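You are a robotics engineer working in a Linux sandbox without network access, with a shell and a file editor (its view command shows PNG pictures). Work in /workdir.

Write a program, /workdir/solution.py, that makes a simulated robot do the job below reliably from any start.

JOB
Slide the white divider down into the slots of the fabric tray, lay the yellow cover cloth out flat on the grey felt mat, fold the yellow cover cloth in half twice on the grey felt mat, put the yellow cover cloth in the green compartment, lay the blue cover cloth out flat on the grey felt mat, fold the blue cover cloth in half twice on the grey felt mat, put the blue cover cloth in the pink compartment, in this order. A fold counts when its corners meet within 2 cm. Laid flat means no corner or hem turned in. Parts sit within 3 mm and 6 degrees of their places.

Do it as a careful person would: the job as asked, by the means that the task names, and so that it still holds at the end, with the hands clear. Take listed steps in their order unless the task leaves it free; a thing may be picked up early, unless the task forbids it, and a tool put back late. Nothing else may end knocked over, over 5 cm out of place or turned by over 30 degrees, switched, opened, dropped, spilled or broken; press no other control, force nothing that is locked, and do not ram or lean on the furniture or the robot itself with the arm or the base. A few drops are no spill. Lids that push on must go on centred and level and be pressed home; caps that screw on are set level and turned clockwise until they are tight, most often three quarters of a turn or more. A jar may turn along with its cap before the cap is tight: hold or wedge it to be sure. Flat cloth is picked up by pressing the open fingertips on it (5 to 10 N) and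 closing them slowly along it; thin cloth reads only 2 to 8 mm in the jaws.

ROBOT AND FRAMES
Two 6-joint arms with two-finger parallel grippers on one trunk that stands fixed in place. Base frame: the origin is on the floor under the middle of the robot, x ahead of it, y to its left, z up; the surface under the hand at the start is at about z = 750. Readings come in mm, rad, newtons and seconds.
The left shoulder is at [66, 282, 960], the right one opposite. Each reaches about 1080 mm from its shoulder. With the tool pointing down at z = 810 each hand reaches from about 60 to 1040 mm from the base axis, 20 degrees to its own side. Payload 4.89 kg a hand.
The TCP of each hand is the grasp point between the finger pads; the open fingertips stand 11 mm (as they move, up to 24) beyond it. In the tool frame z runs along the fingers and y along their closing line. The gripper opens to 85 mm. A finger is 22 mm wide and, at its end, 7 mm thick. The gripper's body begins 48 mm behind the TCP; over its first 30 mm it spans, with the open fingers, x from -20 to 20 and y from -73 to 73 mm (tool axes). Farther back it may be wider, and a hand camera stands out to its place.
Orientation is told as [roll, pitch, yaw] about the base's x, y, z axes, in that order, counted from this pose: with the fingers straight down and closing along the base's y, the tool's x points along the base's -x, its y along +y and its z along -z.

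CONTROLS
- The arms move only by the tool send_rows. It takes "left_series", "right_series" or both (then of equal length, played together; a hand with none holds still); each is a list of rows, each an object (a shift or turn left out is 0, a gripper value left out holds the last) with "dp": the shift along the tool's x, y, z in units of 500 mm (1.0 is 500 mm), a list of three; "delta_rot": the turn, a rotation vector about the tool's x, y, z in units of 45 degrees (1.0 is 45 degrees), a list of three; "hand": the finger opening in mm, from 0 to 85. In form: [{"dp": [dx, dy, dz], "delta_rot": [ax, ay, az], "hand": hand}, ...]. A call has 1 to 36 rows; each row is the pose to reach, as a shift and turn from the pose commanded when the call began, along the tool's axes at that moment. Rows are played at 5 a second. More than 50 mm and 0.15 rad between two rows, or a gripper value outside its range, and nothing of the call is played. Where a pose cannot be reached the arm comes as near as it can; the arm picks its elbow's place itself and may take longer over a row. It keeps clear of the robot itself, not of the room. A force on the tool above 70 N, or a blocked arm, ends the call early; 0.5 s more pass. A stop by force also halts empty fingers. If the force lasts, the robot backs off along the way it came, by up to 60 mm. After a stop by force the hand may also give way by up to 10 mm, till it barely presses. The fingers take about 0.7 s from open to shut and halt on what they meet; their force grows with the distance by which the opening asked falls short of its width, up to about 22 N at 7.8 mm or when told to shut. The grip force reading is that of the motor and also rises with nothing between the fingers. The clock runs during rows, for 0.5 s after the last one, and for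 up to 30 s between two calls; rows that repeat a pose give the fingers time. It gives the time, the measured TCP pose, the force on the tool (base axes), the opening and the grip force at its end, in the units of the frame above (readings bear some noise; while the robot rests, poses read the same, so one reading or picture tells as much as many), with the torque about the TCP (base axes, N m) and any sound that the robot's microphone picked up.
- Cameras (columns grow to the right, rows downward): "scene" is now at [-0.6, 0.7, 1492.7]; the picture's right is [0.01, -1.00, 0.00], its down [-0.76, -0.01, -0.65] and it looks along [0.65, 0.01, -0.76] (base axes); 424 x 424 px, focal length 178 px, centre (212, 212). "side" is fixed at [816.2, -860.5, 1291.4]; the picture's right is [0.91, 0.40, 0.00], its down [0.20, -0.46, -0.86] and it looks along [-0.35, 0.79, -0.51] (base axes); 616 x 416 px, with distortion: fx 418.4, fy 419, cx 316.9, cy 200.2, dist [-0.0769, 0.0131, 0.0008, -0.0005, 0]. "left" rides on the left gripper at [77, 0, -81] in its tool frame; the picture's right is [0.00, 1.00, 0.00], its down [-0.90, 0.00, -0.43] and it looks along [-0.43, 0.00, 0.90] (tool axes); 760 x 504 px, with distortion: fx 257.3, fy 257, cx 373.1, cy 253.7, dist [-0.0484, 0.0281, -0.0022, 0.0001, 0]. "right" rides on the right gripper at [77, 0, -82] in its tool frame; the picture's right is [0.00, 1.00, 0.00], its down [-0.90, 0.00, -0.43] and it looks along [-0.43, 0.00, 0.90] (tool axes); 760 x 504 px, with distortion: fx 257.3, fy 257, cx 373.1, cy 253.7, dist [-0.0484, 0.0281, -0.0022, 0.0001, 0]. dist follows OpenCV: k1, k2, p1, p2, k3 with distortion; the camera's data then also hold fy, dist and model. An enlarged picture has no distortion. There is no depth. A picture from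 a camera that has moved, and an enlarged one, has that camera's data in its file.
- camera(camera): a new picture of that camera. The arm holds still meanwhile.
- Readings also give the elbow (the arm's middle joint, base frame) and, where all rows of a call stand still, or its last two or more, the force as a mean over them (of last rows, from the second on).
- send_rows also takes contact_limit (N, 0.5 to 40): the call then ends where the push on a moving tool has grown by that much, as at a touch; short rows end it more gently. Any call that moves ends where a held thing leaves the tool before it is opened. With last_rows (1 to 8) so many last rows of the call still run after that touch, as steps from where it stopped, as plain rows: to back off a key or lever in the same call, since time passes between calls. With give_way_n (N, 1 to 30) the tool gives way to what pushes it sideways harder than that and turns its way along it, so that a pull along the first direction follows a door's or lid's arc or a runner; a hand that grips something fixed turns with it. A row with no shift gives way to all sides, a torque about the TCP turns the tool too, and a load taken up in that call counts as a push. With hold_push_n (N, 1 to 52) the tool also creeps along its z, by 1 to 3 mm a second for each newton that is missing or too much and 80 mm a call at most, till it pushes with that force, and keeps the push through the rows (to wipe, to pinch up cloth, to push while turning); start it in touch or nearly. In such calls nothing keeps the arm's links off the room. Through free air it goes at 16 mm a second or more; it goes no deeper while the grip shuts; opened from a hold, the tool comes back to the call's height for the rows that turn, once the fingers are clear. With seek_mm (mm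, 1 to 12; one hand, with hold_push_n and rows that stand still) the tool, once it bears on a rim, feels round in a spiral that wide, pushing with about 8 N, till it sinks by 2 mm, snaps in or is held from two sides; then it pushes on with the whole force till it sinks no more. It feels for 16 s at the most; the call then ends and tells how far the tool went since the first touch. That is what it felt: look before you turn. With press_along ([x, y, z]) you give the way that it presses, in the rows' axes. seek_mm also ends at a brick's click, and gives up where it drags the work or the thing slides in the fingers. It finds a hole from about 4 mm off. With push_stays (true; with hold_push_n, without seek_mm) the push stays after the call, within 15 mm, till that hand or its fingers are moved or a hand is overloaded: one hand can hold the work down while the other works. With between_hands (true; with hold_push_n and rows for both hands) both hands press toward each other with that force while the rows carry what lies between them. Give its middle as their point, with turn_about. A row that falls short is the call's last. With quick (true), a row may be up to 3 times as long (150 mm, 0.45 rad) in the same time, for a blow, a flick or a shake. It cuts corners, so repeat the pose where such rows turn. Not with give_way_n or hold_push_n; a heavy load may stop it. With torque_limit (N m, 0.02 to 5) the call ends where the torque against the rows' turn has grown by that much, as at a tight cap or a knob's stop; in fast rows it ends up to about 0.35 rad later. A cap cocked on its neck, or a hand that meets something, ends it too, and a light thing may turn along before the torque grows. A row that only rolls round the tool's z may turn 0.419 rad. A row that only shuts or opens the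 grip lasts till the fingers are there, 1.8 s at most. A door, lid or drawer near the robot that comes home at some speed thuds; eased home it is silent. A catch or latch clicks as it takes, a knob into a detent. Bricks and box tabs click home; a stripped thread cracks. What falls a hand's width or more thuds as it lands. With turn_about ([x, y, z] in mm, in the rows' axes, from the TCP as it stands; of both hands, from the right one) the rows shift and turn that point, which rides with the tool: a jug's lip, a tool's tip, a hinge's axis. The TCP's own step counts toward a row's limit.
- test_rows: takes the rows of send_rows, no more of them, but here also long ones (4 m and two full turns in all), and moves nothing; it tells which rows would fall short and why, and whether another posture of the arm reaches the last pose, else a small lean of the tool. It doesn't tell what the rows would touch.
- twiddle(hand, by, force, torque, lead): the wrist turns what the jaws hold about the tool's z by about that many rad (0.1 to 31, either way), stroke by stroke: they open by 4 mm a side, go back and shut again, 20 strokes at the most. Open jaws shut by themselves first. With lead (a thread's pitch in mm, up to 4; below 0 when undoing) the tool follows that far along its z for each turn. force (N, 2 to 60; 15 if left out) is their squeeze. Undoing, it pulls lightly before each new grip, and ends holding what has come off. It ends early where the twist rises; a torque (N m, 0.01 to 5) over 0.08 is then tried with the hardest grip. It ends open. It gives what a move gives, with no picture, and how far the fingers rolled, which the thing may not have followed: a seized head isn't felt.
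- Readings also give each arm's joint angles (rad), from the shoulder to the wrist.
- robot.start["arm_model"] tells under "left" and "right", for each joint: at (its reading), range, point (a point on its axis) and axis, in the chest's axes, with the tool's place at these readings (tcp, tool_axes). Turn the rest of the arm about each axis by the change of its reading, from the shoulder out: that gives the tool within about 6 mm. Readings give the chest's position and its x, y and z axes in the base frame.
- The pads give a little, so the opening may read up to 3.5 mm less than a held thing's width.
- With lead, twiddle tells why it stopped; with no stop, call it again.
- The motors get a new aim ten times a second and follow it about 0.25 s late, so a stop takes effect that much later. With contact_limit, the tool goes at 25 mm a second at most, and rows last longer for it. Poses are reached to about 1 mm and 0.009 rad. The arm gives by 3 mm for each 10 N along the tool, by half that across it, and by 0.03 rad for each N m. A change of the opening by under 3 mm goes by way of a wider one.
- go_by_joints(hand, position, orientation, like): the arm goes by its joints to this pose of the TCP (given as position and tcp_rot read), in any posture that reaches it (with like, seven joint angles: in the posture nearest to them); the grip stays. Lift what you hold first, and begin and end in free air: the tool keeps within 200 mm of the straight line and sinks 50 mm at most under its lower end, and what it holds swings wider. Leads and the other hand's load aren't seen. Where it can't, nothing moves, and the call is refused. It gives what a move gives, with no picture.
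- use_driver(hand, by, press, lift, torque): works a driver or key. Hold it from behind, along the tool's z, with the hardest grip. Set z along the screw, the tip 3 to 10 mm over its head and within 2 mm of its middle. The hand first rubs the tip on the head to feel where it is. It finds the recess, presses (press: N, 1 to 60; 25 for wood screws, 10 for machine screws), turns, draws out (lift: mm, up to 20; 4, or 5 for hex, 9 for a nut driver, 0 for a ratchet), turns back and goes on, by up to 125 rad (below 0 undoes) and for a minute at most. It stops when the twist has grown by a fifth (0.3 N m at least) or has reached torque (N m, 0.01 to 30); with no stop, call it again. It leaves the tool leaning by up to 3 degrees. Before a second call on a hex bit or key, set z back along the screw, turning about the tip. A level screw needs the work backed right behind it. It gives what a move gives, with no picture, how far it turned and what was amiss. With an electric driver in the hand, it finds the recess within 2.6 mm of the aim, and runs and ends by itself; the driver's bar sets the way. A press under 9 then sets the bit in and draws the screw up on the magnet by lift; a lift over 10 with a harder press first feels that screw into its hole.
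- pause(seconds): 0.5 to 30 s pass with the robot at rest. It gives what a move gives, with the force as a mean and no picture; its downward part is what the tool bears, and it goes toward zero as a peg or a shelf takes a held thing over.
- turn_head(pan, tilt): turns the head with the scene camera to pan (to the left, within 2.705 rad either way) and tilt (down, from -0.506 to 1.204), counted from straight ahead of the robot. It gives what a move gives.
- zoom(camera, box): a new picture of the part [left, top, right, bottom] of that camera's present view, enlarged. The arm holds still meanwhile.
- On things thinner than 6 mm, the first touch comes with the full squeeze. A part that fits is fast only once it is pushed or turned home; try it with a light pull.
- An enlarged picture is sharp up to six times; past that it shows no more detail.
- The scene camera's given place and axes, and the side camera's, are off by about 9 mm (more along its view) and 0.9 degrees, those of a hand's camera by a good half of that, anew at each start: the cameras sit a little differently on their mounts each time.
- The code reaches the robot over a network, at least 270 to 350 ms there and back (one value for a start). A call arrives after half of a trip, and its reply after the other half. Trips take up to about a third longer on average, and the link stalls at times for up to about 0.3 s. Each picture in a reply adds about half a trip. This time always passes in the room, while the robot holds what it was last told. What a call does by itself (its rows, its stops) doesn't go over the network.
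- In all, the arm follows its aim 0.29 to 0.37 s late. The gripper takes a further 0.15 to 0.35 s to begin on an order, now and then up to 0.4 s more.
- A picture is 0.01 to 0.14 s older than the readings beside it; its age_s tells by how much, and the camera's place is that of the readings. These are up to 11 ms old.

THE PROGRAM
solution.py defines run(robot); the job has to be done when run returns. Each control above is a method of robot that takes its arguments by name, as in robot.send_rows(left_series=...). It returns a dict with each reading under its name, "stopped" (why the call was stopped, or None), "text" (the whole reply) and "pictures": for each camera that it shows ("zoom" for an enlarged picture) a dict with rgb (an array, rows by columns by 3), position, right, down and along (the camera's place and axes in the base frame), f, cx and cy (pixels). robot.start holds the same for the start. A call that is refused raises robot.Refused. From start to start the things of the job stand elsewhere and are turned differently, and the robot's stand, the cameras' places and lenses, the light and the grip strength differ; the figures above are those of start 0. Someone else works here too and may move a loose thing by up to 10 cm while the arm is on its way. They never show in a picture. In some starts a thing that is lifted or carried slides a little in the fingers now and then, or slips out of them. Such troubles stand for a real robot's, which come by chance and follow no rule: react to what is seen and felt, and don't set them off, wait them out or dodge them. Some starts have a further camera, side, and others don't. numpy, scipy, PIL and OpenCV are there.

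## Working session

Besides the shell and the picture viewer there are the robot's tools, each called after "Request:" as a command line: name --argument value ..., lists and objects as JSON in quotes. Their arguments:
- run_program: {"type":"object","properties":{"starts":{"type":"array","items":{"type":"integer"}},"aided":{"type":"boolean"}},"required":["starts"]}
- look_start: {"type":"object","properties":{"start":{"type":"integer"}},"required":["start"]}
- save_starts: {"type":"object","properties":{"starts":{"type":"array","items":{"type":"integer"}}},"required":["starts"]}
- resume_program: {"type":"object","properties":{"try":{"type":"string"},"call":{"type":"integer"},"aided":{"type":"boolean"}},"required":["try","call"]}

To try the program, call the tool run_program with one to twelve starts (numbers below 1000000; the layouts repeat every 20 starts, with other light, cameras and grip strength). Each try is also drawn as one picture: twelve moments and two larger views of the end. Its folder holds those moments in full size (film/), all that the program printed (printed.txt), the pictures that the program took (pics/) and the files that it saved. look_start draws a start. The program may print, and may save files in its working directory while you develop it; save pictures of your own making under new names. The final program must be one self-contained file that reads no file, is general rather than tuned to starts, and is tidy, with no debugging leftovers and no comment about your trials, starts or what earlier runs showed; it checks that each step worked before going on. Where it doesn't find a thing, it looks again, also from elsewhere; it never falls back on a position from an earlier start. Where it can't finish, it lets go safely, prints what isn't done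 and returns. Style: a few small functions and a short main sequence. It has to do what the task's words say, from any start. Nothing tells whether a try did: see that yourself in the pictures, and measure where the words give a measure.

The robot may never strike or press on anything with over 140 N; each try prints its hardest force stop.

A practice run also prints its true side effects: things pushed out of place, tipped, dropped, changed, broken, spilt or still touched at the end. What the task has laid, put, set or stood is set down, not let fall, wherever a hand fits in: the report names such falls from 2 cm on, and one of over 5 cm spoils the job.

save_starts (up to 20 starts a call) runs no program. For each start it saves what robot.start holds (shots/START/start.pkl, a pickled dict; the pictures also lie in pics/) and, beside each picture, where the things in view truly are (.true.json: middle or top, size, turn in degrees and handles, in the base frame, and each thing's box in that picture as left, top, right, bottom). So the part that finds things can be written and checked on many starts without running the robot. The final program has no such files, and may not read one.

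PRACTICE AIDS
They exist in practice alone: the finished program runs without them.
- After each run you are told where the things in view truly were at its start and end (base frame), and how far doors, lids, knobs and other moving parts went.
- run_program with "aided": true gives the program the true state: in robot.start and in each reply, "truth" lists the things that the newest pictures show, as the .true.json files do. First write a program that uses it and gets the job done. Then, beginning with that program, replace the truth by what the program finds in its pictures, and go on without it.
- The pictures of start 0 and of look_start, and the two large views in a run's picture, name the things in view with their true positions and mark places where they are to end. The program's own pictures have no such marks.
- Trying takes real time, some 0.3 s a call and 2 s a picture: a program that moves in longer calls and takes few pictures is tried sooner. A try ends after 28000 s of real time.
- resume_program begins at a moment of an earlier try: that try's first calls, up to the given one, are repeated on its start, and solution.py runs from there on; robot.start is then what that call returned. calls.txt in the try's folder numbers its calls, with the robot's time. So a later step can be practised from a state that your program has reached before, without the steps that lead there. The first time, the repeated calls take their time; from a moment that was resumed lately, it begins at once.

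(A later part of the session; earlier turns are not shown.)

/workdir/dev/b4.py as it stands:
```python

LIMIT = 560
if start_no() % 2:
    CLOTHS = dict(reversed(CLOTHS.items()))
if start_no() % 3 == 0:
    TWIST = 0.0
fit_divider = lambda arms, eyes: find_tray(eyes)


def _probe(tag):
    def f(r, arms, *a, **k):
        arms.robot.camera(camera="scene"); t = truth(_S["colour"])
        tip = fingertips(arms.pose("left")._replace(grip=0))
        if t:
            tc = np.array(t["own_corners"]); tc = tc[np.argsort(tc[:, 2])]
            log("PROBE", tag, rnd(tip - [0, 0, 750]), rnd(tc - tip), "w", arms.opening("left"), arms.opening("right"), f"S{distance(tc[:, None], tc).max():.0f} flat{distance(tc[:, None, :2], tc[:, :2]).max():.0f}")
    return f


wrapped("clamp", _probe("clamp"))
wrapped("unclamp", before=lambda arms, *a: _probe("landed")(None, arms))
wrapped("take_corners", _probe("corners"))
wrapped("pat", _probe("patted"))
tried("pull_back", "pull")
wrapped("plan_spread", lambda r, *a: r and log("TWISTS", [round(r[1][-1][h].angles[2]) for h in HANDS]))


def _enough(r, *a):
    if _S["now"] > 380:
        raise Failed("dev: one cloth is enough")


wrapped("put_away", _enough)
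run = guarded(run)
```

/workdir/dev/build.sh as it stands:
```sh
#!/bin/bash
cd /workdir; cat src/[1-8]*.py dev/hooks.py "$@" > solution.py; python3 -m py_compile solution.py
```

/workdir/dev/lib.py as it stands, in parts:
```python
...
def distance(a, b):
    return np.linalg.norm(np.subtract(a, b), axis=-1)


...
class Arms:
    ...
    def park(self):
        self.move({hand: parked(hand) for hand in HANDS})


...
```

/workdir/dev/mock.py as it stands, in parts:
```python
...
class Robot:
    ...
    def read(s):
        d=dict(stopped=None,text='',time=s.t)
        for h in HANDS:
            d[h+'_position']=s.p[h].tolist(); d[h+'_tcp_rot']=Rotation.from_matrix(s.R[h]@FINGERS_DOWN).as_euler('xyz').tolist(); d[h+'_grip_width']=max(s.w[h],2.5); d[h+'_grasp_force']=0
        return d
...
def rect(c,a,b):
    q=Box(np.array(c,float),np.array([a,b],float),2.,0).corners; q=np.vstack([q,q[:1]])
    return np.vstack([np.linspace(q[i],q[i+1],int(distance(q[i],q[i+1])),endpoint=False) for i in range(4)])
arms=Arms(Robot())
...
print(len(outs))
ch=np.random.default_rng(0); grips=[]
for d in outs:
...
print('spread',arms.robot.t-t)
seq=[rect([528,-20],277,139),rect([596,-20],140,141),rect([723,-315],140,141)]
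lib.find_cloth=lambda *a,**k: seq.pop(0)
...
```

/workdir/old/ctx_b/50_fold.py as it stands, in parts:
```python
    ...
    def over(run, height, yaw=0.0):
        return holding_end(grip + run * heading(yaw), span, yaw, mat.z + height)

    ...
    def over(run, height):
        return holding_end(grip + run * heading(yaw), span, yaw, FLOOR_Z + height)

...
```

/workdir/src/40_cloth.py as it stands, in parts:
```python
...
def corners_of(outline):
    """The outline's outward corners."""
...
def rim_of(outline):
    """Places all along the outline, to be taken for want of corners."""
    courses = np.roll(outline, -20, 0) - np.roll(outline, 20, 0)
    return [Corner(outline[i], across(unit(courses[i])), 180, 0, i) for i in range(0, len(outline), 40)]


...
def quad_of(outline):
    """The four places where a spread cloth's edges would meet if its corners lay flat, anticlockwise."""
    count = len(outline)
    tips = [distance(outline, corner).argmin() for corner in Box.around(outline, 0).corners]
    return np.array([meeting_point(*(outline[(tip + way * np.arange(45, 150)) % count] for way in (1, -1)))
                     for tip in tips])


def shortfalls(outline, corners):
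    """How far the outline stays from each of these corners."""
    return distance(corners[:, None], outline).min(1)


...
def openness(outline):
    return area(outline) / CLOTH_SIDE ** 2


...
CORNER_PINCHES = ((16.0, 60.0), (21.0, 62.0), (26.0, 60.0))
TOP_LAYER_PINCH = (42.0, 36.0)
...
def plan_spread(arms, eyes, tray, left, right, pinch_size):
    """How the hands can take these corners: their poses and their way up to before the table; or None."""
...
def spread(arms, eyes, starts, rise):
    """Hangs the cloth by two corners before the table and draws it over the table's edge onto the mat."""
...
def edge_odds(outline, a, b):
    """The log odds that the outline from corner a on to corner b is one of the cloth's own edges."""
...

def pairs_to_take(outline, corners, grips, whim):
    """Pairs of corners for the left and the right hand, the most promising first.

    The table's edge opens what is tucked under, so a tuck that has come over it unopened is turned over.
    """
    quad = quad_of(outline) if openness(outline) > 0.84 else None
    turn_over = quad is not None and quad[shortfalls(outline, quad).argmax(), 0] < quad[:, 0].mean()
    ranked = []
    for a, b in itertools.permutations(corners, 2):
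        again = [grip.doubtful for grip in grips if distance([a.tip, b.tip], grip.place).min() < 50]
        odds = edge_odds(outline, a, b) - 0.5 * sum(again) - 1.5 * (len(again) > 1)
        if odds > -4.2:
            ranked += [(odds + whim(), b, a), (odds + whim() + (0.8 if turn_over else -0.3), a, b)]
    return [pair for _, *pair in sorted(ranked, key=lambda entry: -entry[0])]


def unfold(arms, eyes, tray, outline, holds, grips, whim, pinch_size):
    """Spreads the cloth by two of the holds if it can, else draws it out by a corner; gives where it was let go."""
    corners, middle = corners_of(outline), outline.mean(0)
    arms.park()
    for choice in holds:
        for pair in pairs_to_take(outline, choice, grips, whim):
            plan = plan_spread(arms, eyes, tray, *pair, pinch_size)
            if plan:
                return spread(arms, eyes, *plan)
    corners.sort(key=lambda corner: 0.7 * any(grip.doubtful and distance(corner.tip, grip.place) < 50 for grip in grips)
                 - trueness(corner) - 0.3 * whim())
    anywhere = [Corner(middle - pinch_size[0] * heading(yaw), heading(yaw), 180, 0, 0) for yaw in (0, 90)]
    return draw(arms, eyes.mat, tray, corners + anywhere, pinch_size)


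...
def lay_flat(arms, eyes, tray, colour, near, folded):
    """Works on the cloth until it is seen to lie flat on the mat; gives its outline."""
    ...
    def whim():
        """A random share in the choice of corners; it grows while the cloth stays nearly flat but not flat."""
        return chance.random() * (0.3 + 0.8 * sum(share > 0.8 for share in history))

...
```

Request:
run_program --starts '[53,54,55,56,57,58,59,60,61,62,63,47]' --aided true

```text
start 53: the program ran to its end; ended at 56 s after 28 calls; force stops 0; side effects: none; picture: runs/127_start53/film.png
truly, at the start (base frame, mm): white divider middle [580.0, -469.0, 779.0], turned 2.0 degrees; yellow cover cloth middle [556.0, 307.0, 767.0], its own corners [[517.0, 301.0, 752.0], [540.0, 397.0, 751.0], [505.0, 247.0, 774.0], [600.0, 181.0, 751.0]], 27% lying open; grey felt mat top [625.0, -15.0, 754.0], turned -90.0 degrees; green compartment top [723.0, -315.0, 757.0], turned -90.0 degrees; blue cover cloth middle [750.0, 308.0, 766.0], its own corners [[645.0, 335.0, 751.0], [712.0, 268.0, 751.0], [785.0, 182.0, 751.0], [804.0, 389.0, 751.0]], 35% lying open; pink compartment top [544.0, -315.0, 757.0], turned -90.0 degrees; fabric tray middle [633.0, -315.0, 770.0], turned -90.0 degrees; slotted stand middle [580.0, -469.0, 760.0], turned -88.0 degrees; light switch rocker middle [1036.0, 200.0, 1143.0], turned to 7.0 degrees (shut -7.0, open 7.0)
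truly, at the end (base frame, mm): white divider middle [580.0, -469.0, 779.0], turned 2.0 degrees; yellow cover cloth middle [556.0, 307.0, 767.0], its own corners [[517.0, 301.0, 752.0], [540.0, 397.0, 751.0], [505.0, 247.0, 774.0], [600.0, 181.0, 751.0]], 27% lying open; grey felt mat top [625.0, -15.0, 754.0], turned -90.0 degrees; green compartment top [723.0, -315.0, 757.0], turned -90.0 degrees; blue cover cloth middle [750.0, 308.0, 766.0], its own corners [[645.0, 335.0, 751.0], [712.0, 268.0, 751.0], [785.0, 182.0, 751.0], [804.0, 389.0, 751.0]], 35% lying open; pink compartment top [544.0, -315.0, 757.0], turned -90.0 degrees; fabric tray middle [633.0, -315.0, 770.0], turned -90.0 degrees; slotted stand middle [580.0, -469.0, 760.0], turned -88.0 degrees; light switch rocker middle [1036.0, 200.0, 1143.0], turned to 7.0 degrees (shut -7.0, open 7.0); door lever middle [1072.0, 661.0, 1021.0], turned to -0.0 degrees (shut 0.0, open 40.0)
truly, parts that move: light switch rocker turns from -7 (shut) to 7 (open) degrees: 7 at the start, 7 to 7 on the way, 7 at the end; door lever turns from 0 (shut) to 40 (open) degrees: -0 at the start, -0 to -0 on the way, -0 at the end

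start 54: the program ran to its end; ended at 53 s after 28 calls; force stops 0; side effects: none; picture: runs/127_start54/film.png
truly, at the start (base frame, mm): white divider middle [642.0, -452.0, 779.0], turned 6.0 degrees; yellow cover cloth middle [556.0, 307.0, 767.0], its own corners [[517.0, 301.0, 752.0], [540.0, 397.0, 751.0], [505.0, 247.0, 774.0], [600.0, 181.0, 751.0]], 27% lying open; grey felt mat top [625.0, -15.0, 754.0], turned -90.0 degrees; green compartment top [723.0, -315.0, 757.0], turned -90.0 degrees; blue cover cloth middle [750.0, 308.0, 766.0], its own corners [[645.0, 335.0, 751.0], [712.0, 268.0, 751.0], [785.0, 182.0, 751.0], [804.0, 389.0, 751.0]], 35% lying open; pink compartment top [544.0, -315.0, 757.0], turned -90.0 degrees; fabric tray middle [633.0, -315.0, 770.0], turned -90.0 degrees; slotted stand middle [642.0, -452.0, 760.0], turned -84.0 degrees; light switch rocker middle [1036.0, 200.0, 1143.0], turned to 7.0 degrees (shut -7.0, open 7.0)
truly, at the end (base frame, mm): white divider middle [642.0, -452.0, 779.0], turned 6.0 degrees; yellow cover cloth middle [556.0, 307.0, 767.0], its own corners [[517.0, 301.0, 752.0], [540.0, 397.0, 751.0], [505.0, 247.0, 774.0], [600.0, 181.0, 751.0]], 27% lying open; grey felt mat top [625.0, -15.0, 754.0], turned -90.0 degrees; green compartment top [723.0, -315.0, 757.0], turned -90.0 degrees; blue cover cloth middle [750.0, 308.0, 766.0], its own corners [[645.0, 335.0, 751.0], [712.0, 268.0, 751.0], [785.0, 182.0, 751.0], [804.0, 389.0, 751.0]], 35% lying open; pink compartment top [544.0, -315.0, 757.0], turned -90.0 degrees; fabric tray middle [633.0, -315.0, 770.0], turned -90.0 degrees; slotted stand middle [642.0, -452.0, 760.0], turned -84.0 degrees
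truly, parts that move: light switch rocker turns from -7 (shut) to 7 (open) degrees: 7 at the start, 7 to 7 on the way, 7 at the end

start 55: the program ran to its end; ended at 54 s after 28 calls; force stops 0; side effects: none; picture: runs/127_start55/film.png
truly, at the start (base frame, mm): white divider middle [591.0, -502.0, 779.0], turned -22.0 degrees; yellow cover cloth middle [556.0, 307.0, 767.0], its own corners [[517.0, 301.0, 752.0], [540.0, 397.0, 751.0], [505.0, 247.0, 774.0], [600.0, 181.0, 751.0]], 27% lying open; grey felt mat top [625.0, -15.0, 754.0], turned -90.0 degrees; green compartment top [723.0, -315.0, 757.0], turned -90.0 degrees; blue cover cloth middle [750.0, 308.0, 766.0], its own corners [[645.0, 335.0, 751.0], [712.0, 268.0, 751.0], [785.0, 182.0, 751.0], [804.0, 389.0, 751.0]], 35% lying open; pink compartment top [544.0, -315.0, 757.0], turned -90.0 degrees; fabric tray middle [633.0, -315.0, 770.0], turned -90.0 degrees; slotted stand middle [591.0, -502.0, 760.0], turned -112.0 degrees; light switch rocker middle [1036.0, 200.0, 1143.0], turned to 7.0 degrees (shut -7.0, open 7.0)
truly, at the end (base frame, mm): white divider middle [591.0, -502.0, 779.0], turned -22.0 degrees; yellow cover cloth middle [556.0, 307.0, 767.0], its own corners [[517.0, 301.0, 752.0], [540.0, 397.0, 751.0], [505.0, 247.0, 774.0], [600.0, 181.0, 751.0]], 27% lying open; grey felt mat top [625.0, -15.0, 754.0], turned -90.0 degrees; green compartment top [723.0, -315.0, 757.0], turned -90.0 degrees; blue cover cloth middle [750.0, 308.0, 766.0], its own corners [[645.0, 335.0, 751.0], [712.0, 268.0, 751.0], [785.0, 182.0, 751.0], [804.0, 389.0, 751.0]], 35% lying open; pink compartment top [544.0, -315.0, 757.0], turned -90.0 degrees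; fabric tray middle [633.0, -315.0, 770.0], turned -90.0 degrees; slotted stand middle [591.0, -502.0, 760.0], turned -112.0 degrees; light switch rocker middle [1036.0, 200.0, 1143.0], turned to 7.0 degrees (shut -7.0, open 7.0); door lever middle [1072.0, 661.0, 1021.0], turned to -0.0 degrees (shut 0.0, open 40.0)
truly, parts that move: light switch rocker turns from -7 (shut) to 7 (open) degrees: 7 at the start, 7 to 7 on the way, 7 at the end; door lever turns from 0 (shut) to 40 (open) degrees: -0 at the start, -0 to -0 on the way, -0 at the end

start 56: the program ran to its end; ended at 56 s after 28 calls; force stops 0; side effects: none; picture: runs/127_start56/film.png
truly, at the start (base frame, mm): white divider middle [559.0, -482.0, 779.0], turned 4.0 degrees; yellow cover cloth middle [556.0, 307.0, 767.0], its own corners [[517.0, 301.0, 752.0], [540.0, 397.0, 751.0], [505.0, 247.0, 774.0], [600.0, 181.0, 751.0]], 27% lying open; grey felt mat top [625.0, -15.0, 754.0], turned -90.0 degrees; green compartment top [723.0, -315.0, 757.0], turned -90.0 degrees; blue cover cloth middle [750.0, 308.0, 766.0], its own corners [[645.0, 335.0, 751.0], [712.0, 268.0, 751.0], [785.0, 182.0, 751.0], [804.0, 389.0, 751.0]], 35% lying open; pink compartment top [544.0, -315.0, 757.0], turned -90.0 degrees; fabric tray middle [633.0, -315.0, 770.0], turned -90.0 degrees
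truly, at the end (base frame, mm): white divider middle [559.0, -482.0, 779.0], turned 4.0 degrees; yellow cover cloth middle [556.0, 307.0, 767.0], its own corners [[517.0, 301.0, 752.0], [540.0, 397.0, 751.0], [505.0, 247.0, 774.0], [600.0, 181.0, 751.0]], 27% lying open; grey felt mat top [625.0, -15.0, 754.0], turned -90.0 degrees; green compartment top [723.0, -315.0, 757.0], turned -90.0 degrees; blue cover cloth middle [750.0, 308.0, 766.0], its own corners [[645.0, 335.0, 751.0], [712.0, 268.0, 751.0], [785.0, 182.0, 751.0], [804.0, 389.0, 751.0]], 35% lying open; pink compartment top [544.0, -315.0, 757.0], turned -90.0 degrees; fabric tray middle [633.0, -315.0, 770.0], turned -90.0 degrees; slotted stand middle [559.0, -482.0, 760.0], turned -86.0 degrees
truly, parts that move: light switch rocker turns from -7 (shut) to 7 (open) degrees: 7 at the start, 7 to 7 on the way, 7 at the end

start 57: the program ran to its end; ended at 54 s after 28 calls; force stops 0; side effects: none; picture: runs/127_start57/film.png
truly, at the start (base frame, mm): white divider middle [700.0, -464.0, 779.0], turned -22.0 degrees; yellow cover cloth middle [556.0, 307.0, 767.0], its own corners [[517.0, 301.0, 752.0], [540.0, 397.0, 751.0], [505.0, 247.0, 774.0], [600.0, 181.0, 751.0]], 27% lying open; grey felt mat top [625.0, -15.0, 754.0], turned -90.0 degrees; green compartment top [723.0, -315.0, 757.0], turned -90.0 degrees; blue cover cloth middle [750.0, 308.0, 766.0], its own corners [[645.0, 335.0, 751.0], [712.0, 268.0, 751.0], [785.0, 182.0, 751.0], [804.0, 389.0, 751.0]], 35% lying open; pink compartment top [544.0, -315.0, 757.0], turned -90.0 degrees; fabric tray middle [633.0, -315.0, 770.0], turned -90.0 degrees; slotted stand middle [700.0, -464.0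, 760.0], turned -112.0 degrees; light switch rocker middle [1036.0, 200.0, 1143.0], turned to 7.0 degrees (shut -7.0, open 7.0)
truly, at the end (base frame, mm): white divider middle [700.0, -464.0, 779.0], turned -22.0 degrees; yellow cover cloth middle [556.0, 307.0, 767.0], its own corners [[517.0, 301.0, 752.0], [540.0, 397.0, 751.0], [505.0, 247.0, 774.0], [600.0, 181.0, 751.0]], 27% lying open; grey felt mat top [625.0, -15.0, 754.0], turned -90.0 degrees; green compartment top [723.0, -315.0, 757.0], turned -90.0 degrees; blue cover cloth middle [750.0, 308.0, 766.0], its own corners [[645.0, 335.0, 751.0], [712.0, 268.0, 751.0], [785.0, 182.0, 751.0], [804.0, 389.0, 751.0]], 35% lying open; pink compartment top [544.0, -315.0, 757.0], turned -90.0 degrees; fabric tray middle [633.0, -315.0, 770.0], turned -90.0 degrees; slotted stand middle [700.0, -464.0, 760.0], turned -112.0 degrees; light switch rocker middle [1036.0, 200.0, 1143.0], turned to 7.0 degrees (shut -7.0, open 7.0); door lever middle [1072.0, 661.0, 1021.0], turned to -0.0 degrees (shut 0.0, open 40.0)
truly, parts that move: light switch rocker turns from -7 (shut) to 7 (open) degrees: 7 at the start, 7 to 7 on the way, 7 at the end; door lever turns from 0 (shut) to 40 (open) degrees: -0 at the start, -0 to -0 on the way, -0 at the end

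start 58: the program ran to its end; ended at 55 s after 28 calls; force stops 0; side effects: none; picture: runs/127_start58/film.png
truly, at the start (base frame, mm): white divider middle [578.0, -483.0, 779.0], turned -9.0 degrees; yellow cover cloth middle [556.0, 307.0, 767.0], its own corners [[517.0, 301.0, 752.0], [540.0, 397.0, 751.0], [505.0, 247.0, 774.0], [600.0, 181.0, 751.0]], 27% lying open; grey felt mat top [625.0, -15.0, 754.0], turned -90.0 degrees; green compartment top [723.0, -315.0, 757.0], turned -90.0 degrees; blue cover cloth middle [750.0, 308.0, 766.0], its own corners [[645.0, 335.0, 751.0], [712.0, 268.0, 751.0], [785.0, 182.0, 751.0], [804.0, 389.0, 751.0]], 35% lying open; pink compartment top [544.0, -315.0, 757.0], turned -90.0 degrees; fabric tray middle [633.0, -315.0, 770.0], turned -90.0 degrees; slotted stand middle [578.0, -483.0, 760.0], turned -99.0 degrees
truly, at the end (base frame, mm): white divider middle [578.0, -483.0, 779.0], turned -9.0 degrees; yellow cover cloth middle [556.0, 307.0, 767.0], its own corners [[517.0, 301.0, 752.0], [540.0, 397.0, 751.0], [505.0, 247.0, 774.0], [600.0, 181.0, 751.0]], 27% lying open; grey felt mat top [625.0, -15.0, 754.0], turned -90.0 degrees; green compartment top [723.0, -315.0, 757.0], turned -90.0 degrees; blue cover cloth middle [750.0, 308.0, 766.0], its own corners [[645.0, 335.0, 751.0], [712.0, 268.0, 751.0], [785.0, 182.0, 751.0], [804.0, 389.0, 751.0]], 35% lying open; pink compartment top [544.0, -315.0, 757.0], turned -90.0 degrees; fabric tray middle [633.0, -315.0, 770.0], turned -90.0 degrees; slotted stand middle [578.0, -483.0, 760.0], turned -99.0 degrees
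truly, parts that move: light switch rocker turns from -7 (shut) to 7 (open) degrees: 7 at the start, 7 to 7 on the way, 7 at the end

start 59: the program ran to its end; ended at 54 s after 28 calls; force stops 0; side effects: none; picture: runs/127_start59/film.png
truly, at the start (base frame, mm): white divider middle [626.0, -496.0, 779.0], turned -15.0 degrees; yellow cover cloth middle [556.0, 307.0, 767.0], its own corners [[517.0, 301.0, 752.0], [540.0, 397.0, 751.0], [505.0, 247.0, 774.0], [600.0, 181.0, 751.0]], 27% lying open; grey felt mat top [625.0, -15.0, 754.0], turned -90.0 degrees; green compartment top [723.0, -315.0, 757.0], turned -90.0 degrees; blue cover cloth middle [750.0, 308.0, 766.0], its own corners [[645.0, 335.0, 751.0], [712.0, 268.0, 751.0], [785.0, 182.0, 751.0], [804.0, 389.0, 751.0]], 35% lying open; pink compartment top [544.0, -315.0, 757.0], turned -90.0 degrees; fabric tray middle [633.0, -315.0, 770.0], turned -90.0 degrees; slotted stand middle [626.0, -496.0, 760.0], turned -105.0 degrees; light switch rocker middle [1036.0, 200.0, 1143.0], turned to 7.0 degrees (shut -7.0, open 7.0)
truly, at the end (base frame, mm): white divider middle [626.0, -496.0, 779.0], turned -15.0 degrees; yellow cover cloth middle [556.0, 307.0, 767.0], its own corners [[517.0, 301.0, 752.0], [540.0, 397.0, 751.0], [505.0, 247.0, 774.0], [600.0, 181.0, 751.0]], 27% lying open; grey felt mat top [625.0, -15.0, 754.0], turned -90.0 degrees; green compartment top [723.0, -315.0, 757.0], turned -90.0 degrees; blue cover cloth middle [750.0, 308.0, 766.0], its own corners [[645.0, 335.0, 751.0], [712.0, 268.0, 751.0], [785.0, 182.0, 751.0], [804.0, 389.0, 751.0]], 35% lying open; pink compartment top [544.0, -315.0, 757.0], turned -90.0 degrees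; fabric tray middle [633.0, -315.0, 770.0], turned -90.0 degrees; slotted stand middle [626.0, -496.0, 760.0], turned -105.0 degrees; light switch rocker middle [1036.0, 200.0, 1143.0], turned to 7.0 degrees (shut -7.0, open 7.0); door lever middle [1072.0, 661.0, 1021.0], turned to -0.0 degrees (shut 0.0, open 40.0)
truly, parts that move: light switch rocker turns from -7 (shut) to 7 (open) degrees: 7 at the start, 7 to 7 on the way, 7 at the end; door lever turns from 0 (shut) to 40 (open) degrees: -0 at the start, -0 to -0 on the way, -0 at the end

start 60: the program ran to its end; ended at 56 s after 28 calls; force stops 0; side effects: none; picture: runs/127_start60/film.png
truly, at the start (base frame, mm): white divider middle [593.0, -469.0, 779.0], turned 9.0 degrees; yellow cover cloth middle [556.0, 307.0, 767.0], its own corners [[517.0, 301.0, 752.0], [540.0, 397.0, 751.0], [505.0, 247.0, 774.0], [600.0, 181.0, 751.0]], 27% lying open; grey felt mat top [625.0, -15.0, 754.0], turned -90.0 degrees; green compartment top [723.0, -315.0, 757.0], turned -90.0 degrees; blue cover cloth middle [750.0, 308.0, 766.0], its own corners [[645.0, 335.0, 751.0], [712.0, 268.0, 751.0], [785.0, 182.0, 751.0], [804.0, 389.0, 751.0]], 35% lying open; pink compartment top [544.0, -315.0, 757.0], turned -90.0 degrees; fabric tray middle [633.0, -315.0, 770.0], turned -90.0 degrees; light switch rocker middle [1036.0, 200.0, 1143.0], turned to 7.0 degrees (shut -7.0, open 7.0); slotted stand middle [593.0, -469.0, 760.0], turned -81.0 degrees
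truly, at the end (base frame, mm): white divider middle [593.0, -469.0, 779.0], turned 9.0 degrees; yellow cover cloth middle [556.0, 307.0, 767.0], its own corners [[517.0, 301.0, 752.0], [540.0, 397.0, 751.0], [505.0, 247.0, 774.0], [600.0, 181.0, 751.0]], 27% lying open; grey felt mat top [625.0, -15.0, 754.0], turned -90.0 degrees; green compartment top [723.0, -315.0, 757.0], turned -90.0 degrees; blue cover cloth middle [750.0, 308.0, 766.0], its own corners [[645.0, 335.0, 751.0], [712.0, 268.0, 751.0], [785.0, 182.0, 751.0], [804.0, 389.0, 751.0]], 35% lying open; pink compartment top [544.0, -315.0, 757.0], turned -90.0 degrees; fabric tray middle [633.0, -315.0, 770.0], turned -90.0 degrees; slotted stand middle [593.0, -469.0, 760.0], turned -81.0 degrees
truly, parts that move: light switch rocker turns from -7 (shut) to 7 (open) degrees: 7 at the start, 7 to 7 on the way, 7 at the end

start 61: the program ran to its end; ended at 57 s after 28 calls; force stops 0; side effects: none; picture: runs/127_start61/film.png
truly, at the start (base frame, mm): white divider middle [688.0, -492.0, 779.0], turned -10.0 degrees; yellow cover cloth middle [556.0, 307.0, 767.0], its own corners [[517.0, 301.0, 752.0], [540.0, 397.0, 751.0], [505.0, 247.0, 774.0], [600.0, 181.0, 751.0]], 27% lying open; grey felt mat top [625.0, -15.0, 754.0], turned -90.0 degrees; green compartment top [723.0, -315.0, 757.0], turned -90.0 degrees; blue cover cloth middle [750.0, 308.0, 766.0], its own corners [[645.0, 335.0, 751.0], [712.0, 268.0, 751.0], [785.0, 182.0, 751.0], [804.0, 389.0, 751.0]], 35% lying open; pink compartment top [544.0, -315.0, 757.0], turned -90.0 degrees; fabric tray middle [633.0, -315.0, 770.0], turned -90.0 degrees; slotted stand middle [688.0, -492.0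, 760.0], turned -100.0 degrees
truly, at the end (base frame, mm): white divider middle [688.0, -492.0, 779.0], turned -10.0 degrees; yellow cover cloth middle [556.0, 307.0, 767.0], its own corners [[517.0, 301.0, 752.0], [540.0, 397.0, 751.0], [505.0, 247.0, 774.0], [600.0, 181.0, 751.0]], 27% lying open; grey felt mat top [625.0, -15.0, 754.0], turned -90.0 degrees; green compartment top [723.0, -315.0, 757.0], turned -90.0 degrees; blue cover cloth middle [750.0, 308.0, 766.0], its own corners [[645.0, 335.0, 751.0], [712.0, 268.0, 751.0], [785.0, 182.0, 751.0], [804.0, 389.0, 751.0]], 35% lying open; pink compartment top [544.0, -315.0, 757.0], turned -90.0 degrees; fabric tray middle [633.0, -315.0, 770.0], turned -90.0 degrees; light switch rocker middle [1036.0, 200.0, 1143.0], turned to 7.0 degrees (shut -7.0, open 7.0); slotted stand middle [688.0, -492.0, 760.0], turned -100.0 degrees; door lever middle [1072.0, 661.0, 1021.0], turned to -0.0 degrees (shut 0.0, open 40.0)
truly, parts that move: light switch rocker turns from -7 (shut) to 7 (open) degrees: 7 at the start, 7 to 7 on the way, 7 at the end; door lever turns from 0 (shut) to 40 (open) degrees: -0 at the start, -0 to -0 on the way, -0 at the end

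start 62: the program ran to its end; ended at 56 s after 28 calls; force stops 0; side effects: none; picture: runs/127_start62/film.png
truly, at the start (base frame, mm): white divider middle [615.0, -475.0, 779.0], turned -13.0 degrees; yellow cover cloth middle [556.0, 307.0, 767.0], its own corners [[517.0, 301.0, 752.0], [540.0, 397.0, 751.0], [505.0, 247.0, 774.0], [600.0, 181.0, 751.0]], 27% lying open; grey felt mat top [625.0, -15.0, 754.0], turned -90.0 degrees; green compartment top [723.0, -315.0, 757.0], turned -90.0 degrees; blue cover cloth middle [750.0, 308.0, 766.0], its own corners [[645.0, 335.0, 751.0], [712.0, 268.0, 751.0], [785.0, 182.0, 751.0], [804.0, 389.0, 751.0]], 35% lying open; pink compartment top [544.0, -315.0, 757.0], turned -90.0 degrees; fabric tray middle [633.0, -315.0, 770.0], turned -90.0 degrees; slotted stand middle [615.0, -475.0, 760.0], turned -103.0 degrees
truly, at the end (base frame, mm): white divider middle [615.0, -475.0, 779.0], turned -13.0 degrees; yellow cover cloth middle [556.0, 307.0, 767.0], its own corners [[517.0, 301.0, 752.0], [540.0, 397.0, 751.0], [505.0, 247.0, 774.0], [600.0, 181.0, 751.0]], 27% lying open; grey felt mat top [625.0, -15.0, 754.0], turned -90.0 degrees; green compartment top [723.0, -315.0, 757.0], turned -90.0 degrees; blue cover cloth middle [750.0, 308.0, 766.0], its own corners [[645.0, 335.0, 751.0], [712.0, 268.0, 751.0], [785.0, 182.0, 751.0], [804.0, 389.0, 751.0]], 35% lying open; pink compartment top [544.0, -315.0, 757.0], turned -90.0 degrees; fabric tray middle [633.0, -315.0, 770.0], turned -90.0 degrees; slotted stand middle [615.0, -475.0, 760.0], turned -103.0 degrees
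truly, parts that move: light switch rocker turns from -7 (shut) to 7 (open) degrees: 7 at the start, 7 to 7 on the way, 7 at the end

start 63: the program ran to its end; ended at 56 s after 28 calls; force stops 0; side effects: none; picture: runs/127_start63/film.png
truly, at the start (base frame, mm): white divider middle [711.0, -483.0, 779.0], turned 28.0 degrees; yellow cover cloth middle [556.0, 307.0, 767.0], its own corners [[517.0, 301.0, 752.0], [540.0, 397.0, 751.0], [505.0, 247.0, 774.0], [600.0, 181.0, 751.0]], 27% lying open; grey felt mat top [625.0, -15.0, 754.0], turned -90.0 degrees; green compartment top [723.0, -315.0, 757.0], turned -90.0 degrees; blue cover cloth middle [750.0, 308.0, 766.0], its own corners [[645.0, 335.0, 751.0], [712.0, 268.0, 751.0], [785.0, 182.0, 751.0], [804.0, 389.0, 751.0]], 35% lying open; pink compartment top [544.0, -315.0, 757.0], turned -90.0 degrees; fabric tray middle [633.0, -315.0, 770.0], turned -90.0 degrees; slotted stand middle [711.0, -483.0, 760.0], turned -62.0 degrees
truly, at the end (base frame, mm): white divider middle [711.0, -483.0, 779.0], turned 28.0 degrees; yellow cover cloth middle [556.0, 307.0, 767.0], its own corners [[517.0, 301.0, 752.0], [540.0, 397.0, 751.0], [505.0, 247.0, 774.0], [600.0, 181.0, 751.0]], 27% lying open; grey felt mat top [625.0, -15.0, 754.0], turned -90.0 degrees; green compartment top [723.0, -315.0, 757.0], turned -90.0 degrees; blue cover cloth middle [750.0, 308.0, 766.0], its own corners [[645.0, 335.0, 751.0], [712.0, 268.0, 751.0], [785.0, 182.0, 751.0], [804.0, 389.0, 751.0]], 35% lying open; pink compartment top [544.0, -315.0, 757.0], turned -90.0 degrees; fabric tray middle [633.0, -315.0, 770.0], turned -90.0 degrees; light switch rocker middle [1036.0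, 200.0, 1143.0], turned to 7.0 degrees (shut -7.0, open 7.0); slotted stand middle [711.0, -483.0, 760.0], turned -62.0 degrees; door lever middle [1072.0, 661.0, 1021.0], turned to -0.0 degrees (shut 0.0, open 40.0)
truly, parts that move: light switch rocker turns from -7 (shut) to 7 (open) degrees: 7 at the start, 7 to 7 on the way, 7 at the end; door lever turns from 0 (shut) to 40 (open) degrees: -0 at the start, -0 to -0 on the way, -0 at the end

start 47: the program ran to its end; ended at 56 s after 28 calls; force stops 0; side effects: none; picture: runs/127_start47/film.png
truly, at the start (base frame, mm): white divider middle [620.0, -488.0, 779.0], turned 6.0 degrees; yellow cover cloth middle [556.0, 307.0, 767.0], its own corners [[517.0, 301.0, 752.0], [540.0, 397.0, 751.0], [505.0, 247.0, 774.0], [600.0, 181.0, 751.0]], 27% lying open; grey felt mat top [625.0, -15.0, 754.0], turned -90.0 degrees; green compartment top [723.0, -315.0, 757.0], turned -90.0 degrees; blue cover cloth middle [750.0, 308.0, 766.0], its own corners [[645.0, 335.0, 751.0], [712.0, 268.0, 751.0], [785.0, 182.0, 751.0], [804.0, 389.0, 751.0]], 35% lying open; pink compartment top [544.0, -315.0, 757.0], turned -90.0 degrees; fabric tray middle [633.0, -315.0, 770.0], turned -90.0 degrees; slotted stand middle [620.0, -488.0, 760.0], turned -84.0 degrees; light switch rocker middle [1036.0, 200.0, 1143.0], turned to 7.0 degrees (shut -7.0, open 7.0)
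truly, at the end (base frame, mm): white divider middle [620.0, -488.0, 779.0], turned 6.0 degrees; yellow cover cloth middle [556.0, 307.0, 767.0], its own corners [[517.0, 301.0, 752.0], [540.0, 397.0, 751.0], [505.0, 247.0, 774.0], [600.0, 181.0, 751.0]], 27% lying open; grey felt mat top [625.0, -15.0, 754.0], turned -90.0 degrees; green compartment top [723.0, -315.0, 757.0], turned -90.0 degrees; blue cover cloth middle [750.0, 308.0, 766.0], its own corners [[645.0, 335.0, 751.0], [712.0, 268.0, 751.0], [785.0, 182.0, 751.0], [804.0, 389.0, 751.0]], 35% lying open; pink compartment top [544.0, -315.0, 757.0], turned -90.0 degrees; fabric tray middle [633.0, -315.0, 770.0], turned -90.0 degrees; slotted stand middle [620.0, -488.0, 760.0], turned -84.0 degrees; light switch rocker middle [1036.0, 200.0, 1143.0], turned to 7.0 degrees (shut -7.0, open 7.0); door lever middle [1072.0, 661.0, 1021.0], turned to -0.0 degrees (shut 0.0, open 40.0)
truly, parts that move: light switch rocker turns from -7 (shut) to 7 (open) degrees: 7 at the start, 7 to 7 on the way, 7 at the end; door lever turns from 0 (shut) to 40 (open) degrees: -0 at the start, -0 to -0 on the way, -0 at the end
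```

```bash
cd /workdir; tail -22 runs/127_start53/log.txt; grep -n "^def rim_of" -A4 solution.py | head; grep -c "^def " solution.py; grep "^def \|^class " solution.py | sed 's/(.*//' | sort | uniq -d; grep -ho "^[A-Z_]* =" src/*.py | sort | uniq -d
```

```text
   47 #24 TRAY [632.2,-315.0] 0.28 mat [624.3,-14.8] 753.1 true [633.0, -315.0, 770.0]
   55 #28 SEEN v1 blue after start A=0.32 | open 0.35 top 803
   55 #28 EXC Traceback (most recent call last):
  File "solution.py", line 1585, in run
    fn(Logged(robot))
    ~~^^^^^^^^^^^^^^^
  File "solution.py", line 1525, in run
    tray = put_away(arms, eyes, tray, colour, compartment)
  File "solution.py", line 1613, in w
    r = fn(*a, **k)
  File "solution.py", line 1491, in put_away
    outline = lay_flat(arms, eyes, tray, colour, eyes.mat.centre if attempt else None, folded=attempt > 0)
  File "solution.py", line 1613, in w
    r = fn(*a, **k)
  File "solution.py", line 1240, in lay_flat
    holds = [corners_of(outline)] * (share > 0.3) + [corners_of(outline) + rim_of(outline)] * (draws > 1)
            ~~~~~~~~~~~~~~~~~~~~~~^~~~~~~~~~~~~~~
TypeError: can't multiply sequence by non-int of type 'numpy.bool'

851:def rim_of(outline):
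852-    """Places all along the outline, to be taken for want of corners."""
853-    courses = np.roll(outline, -20, 0) - np.roll(outline, 20, 0)
854-    return [Corner(outline[i], across(unit(courses[i])), 180, 0, i) for i in range(0, len(outline), 40)]
855-
131
```

```bash
cd /workdir && python3 - <<'EOF'
p='src/40_cloth.py'; s=open(p).read()
def rep(a,b):
    global s
    assert s.count(a)==1,(s.count(a),a)
    s=s.replace(a,b)
rep('''            holds = [corners_of(outline)] * (share > 0.3) + [corners_of(outline) + rim_of(outline)] * (draws > 1)
            grips = unfold(arms, eyes, tray, outline, [] if afresh or top_only else holds, grips, whim,
                           TOP_LAYER_PINCH if top_only else CORNER_PINCHES[misses % 3])
''','''            pairs = [] if afresh or top_only else pairs_to_take(outline, grips, whim, anywhere=draws > 1)
            grips = unfold(arms, eyes, tray, outline, pairs, grips, whim,
                           TOP_LAYER_PINCH if top_only else CORNER_PINCHES[misses % 3])
''')
a=s.index('def pairs_to_take'); b=s.index('    corners.sort(key=lambda corner: 0.7')
s=s[:a]+'''def pairs_to_take(outline, grips, whim, anywhere):
    """Pairs of corners, and if need be of other places, for the left and the right hand, the most promising first.

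    The table's edge opens what is tucked under, so a tuck that has come over it unopened is turned over.
    """
    quad = quad_of(outline) if openness(outline) > 0.84 else None
    turn_over = quad is not None and quad[shortfalls(outline, quad).argmax(), 0] < quad[:, 0].mean()
    holds = (corners_of(outline) if openness(outline) > 0.3 else []) + (rim_of(outline) if anywhere else [])
    ranked = []
    for a, b in itertools.permutations(holds, 2):
        again = [grip.doubtful for grip in grips if distance([a.tip, b.tip], grip.place).min() < 50]
        odds = edge_odds(outline, a, b) - 0.5 * sum(again) - 1.5 * (len(again) > 1)
        if odds > -4.2:
            odds -= 3 * (a.angle == 180) + 3 * (b.angle == 180)
            ranked += [(odds + whim(), b, a), (odds + whim() + (0.8 if turn_over else -0.3), a, b)]
    return [pair for _, *pair in sorted(ranked, key=lambda entry: -entry[0])]


def unfold(arms, eyes, tray, outline, pairs, grips, whim, pinch_size):
    """Spreads the cloth by the first pair within reach, else draws it out by a corner; gives where it was let go."""
    corners, middle = corners_of(outline), outline.mean(0)
    arms.park()
    for pair in pairs:
        plan = plan_spread(arms, eyes, tray, *pair, pinch_size)
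        if plan:
            return spread(arms, eyes, *plan)
'''+s[b:]
open(p,'w').write(s)
s=open('dev/mock.py').read()
a=s.index('ch=np.random'); b=s.index('seq=[rect')
s=s[:a]+'''seq=[d['o'] for d in outs]+[rect([625,-15],277,277)]*3
def _fc(*a,**k):
    print(round(openness(seq[0])*100),end=' '); return seq.pop(0)
lib.find_cloth=_fc
for n in 'draw spread smooth brush pull_back'.split():
    def mk(n,f):
        def w(*a,**k): print(n[:2],end=';'); return f(*a,**k)
        return w
    setattr(lib,n,mk(n,getattr(lib,n)))
lib.TIME_LIMIT=1e9
while len(seq)>1: lay_flat(arms,eyes,tray,'yellow',None,False); print('FLAT')
'''+s[b:]
open('dev/mock.py','w').write(s)
EOF
cat src/*.py > dev/lib.py; python3 dev/mock.py | tr '\n' ';' | cut -c1-3000; dev/build.sh dev/b4.py
```

```text
121;33 dr;43 sp;35 dr;30 dr;30 dr;34 sp;35 dr;55 sp;83 br;98 pu;99 pu;101 br;101 sm;101 sm;101 pu;90 br;26 dr;40 sp;55 sp;72 sp;91 sm;99 FLAT;50 sp;26 dr;23 dr;26 dr;44 sp;52 sp;79 sp;97 sm;100 FLAT;50 sp;27 dr;23 dr;33 dr;46 sp;66 sp;88 br;90 sm;88 sp;89 br;88 sm;89 sp;86 br;89 sm;86 sp;90 br;87 sm;32 dr;43 sp;73 sp;69 sp;73 sp;86 sm;88 sp;82 sp;99 br;100 sm;100 sm;100 br;100 sp;88 br;32 dr;47 dr;57 sp;53 sp;70 sp;83 br;92 sp;80 br;88 sm;92 pu;81 br;79 sp;26 dr;42 sp;59 sp;70 sp;88 br;74 sp;98 pu;89 pu;82 br;80 sp;82 pu;81 sp;33 dr;53 sp;63 sp;86 br;84 sp;42 dr;42 sp;73 sp;75 sp;77 sp;74 sp;33 dr;37 dr;31 dr;36 sp;39 dr;31 dr;40 sp;42 dr;38 dr;41 dr;31 sp;38 dr;32 dr;47 sp;61 sp;67 sp;58 sp;82 br;86 sp;81 br;86 sm;96 pu;99 br;100 pu;100 sm;100 FLAT;24.800000000000182;50.90000000000009;104.70000000000027;ok;
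```

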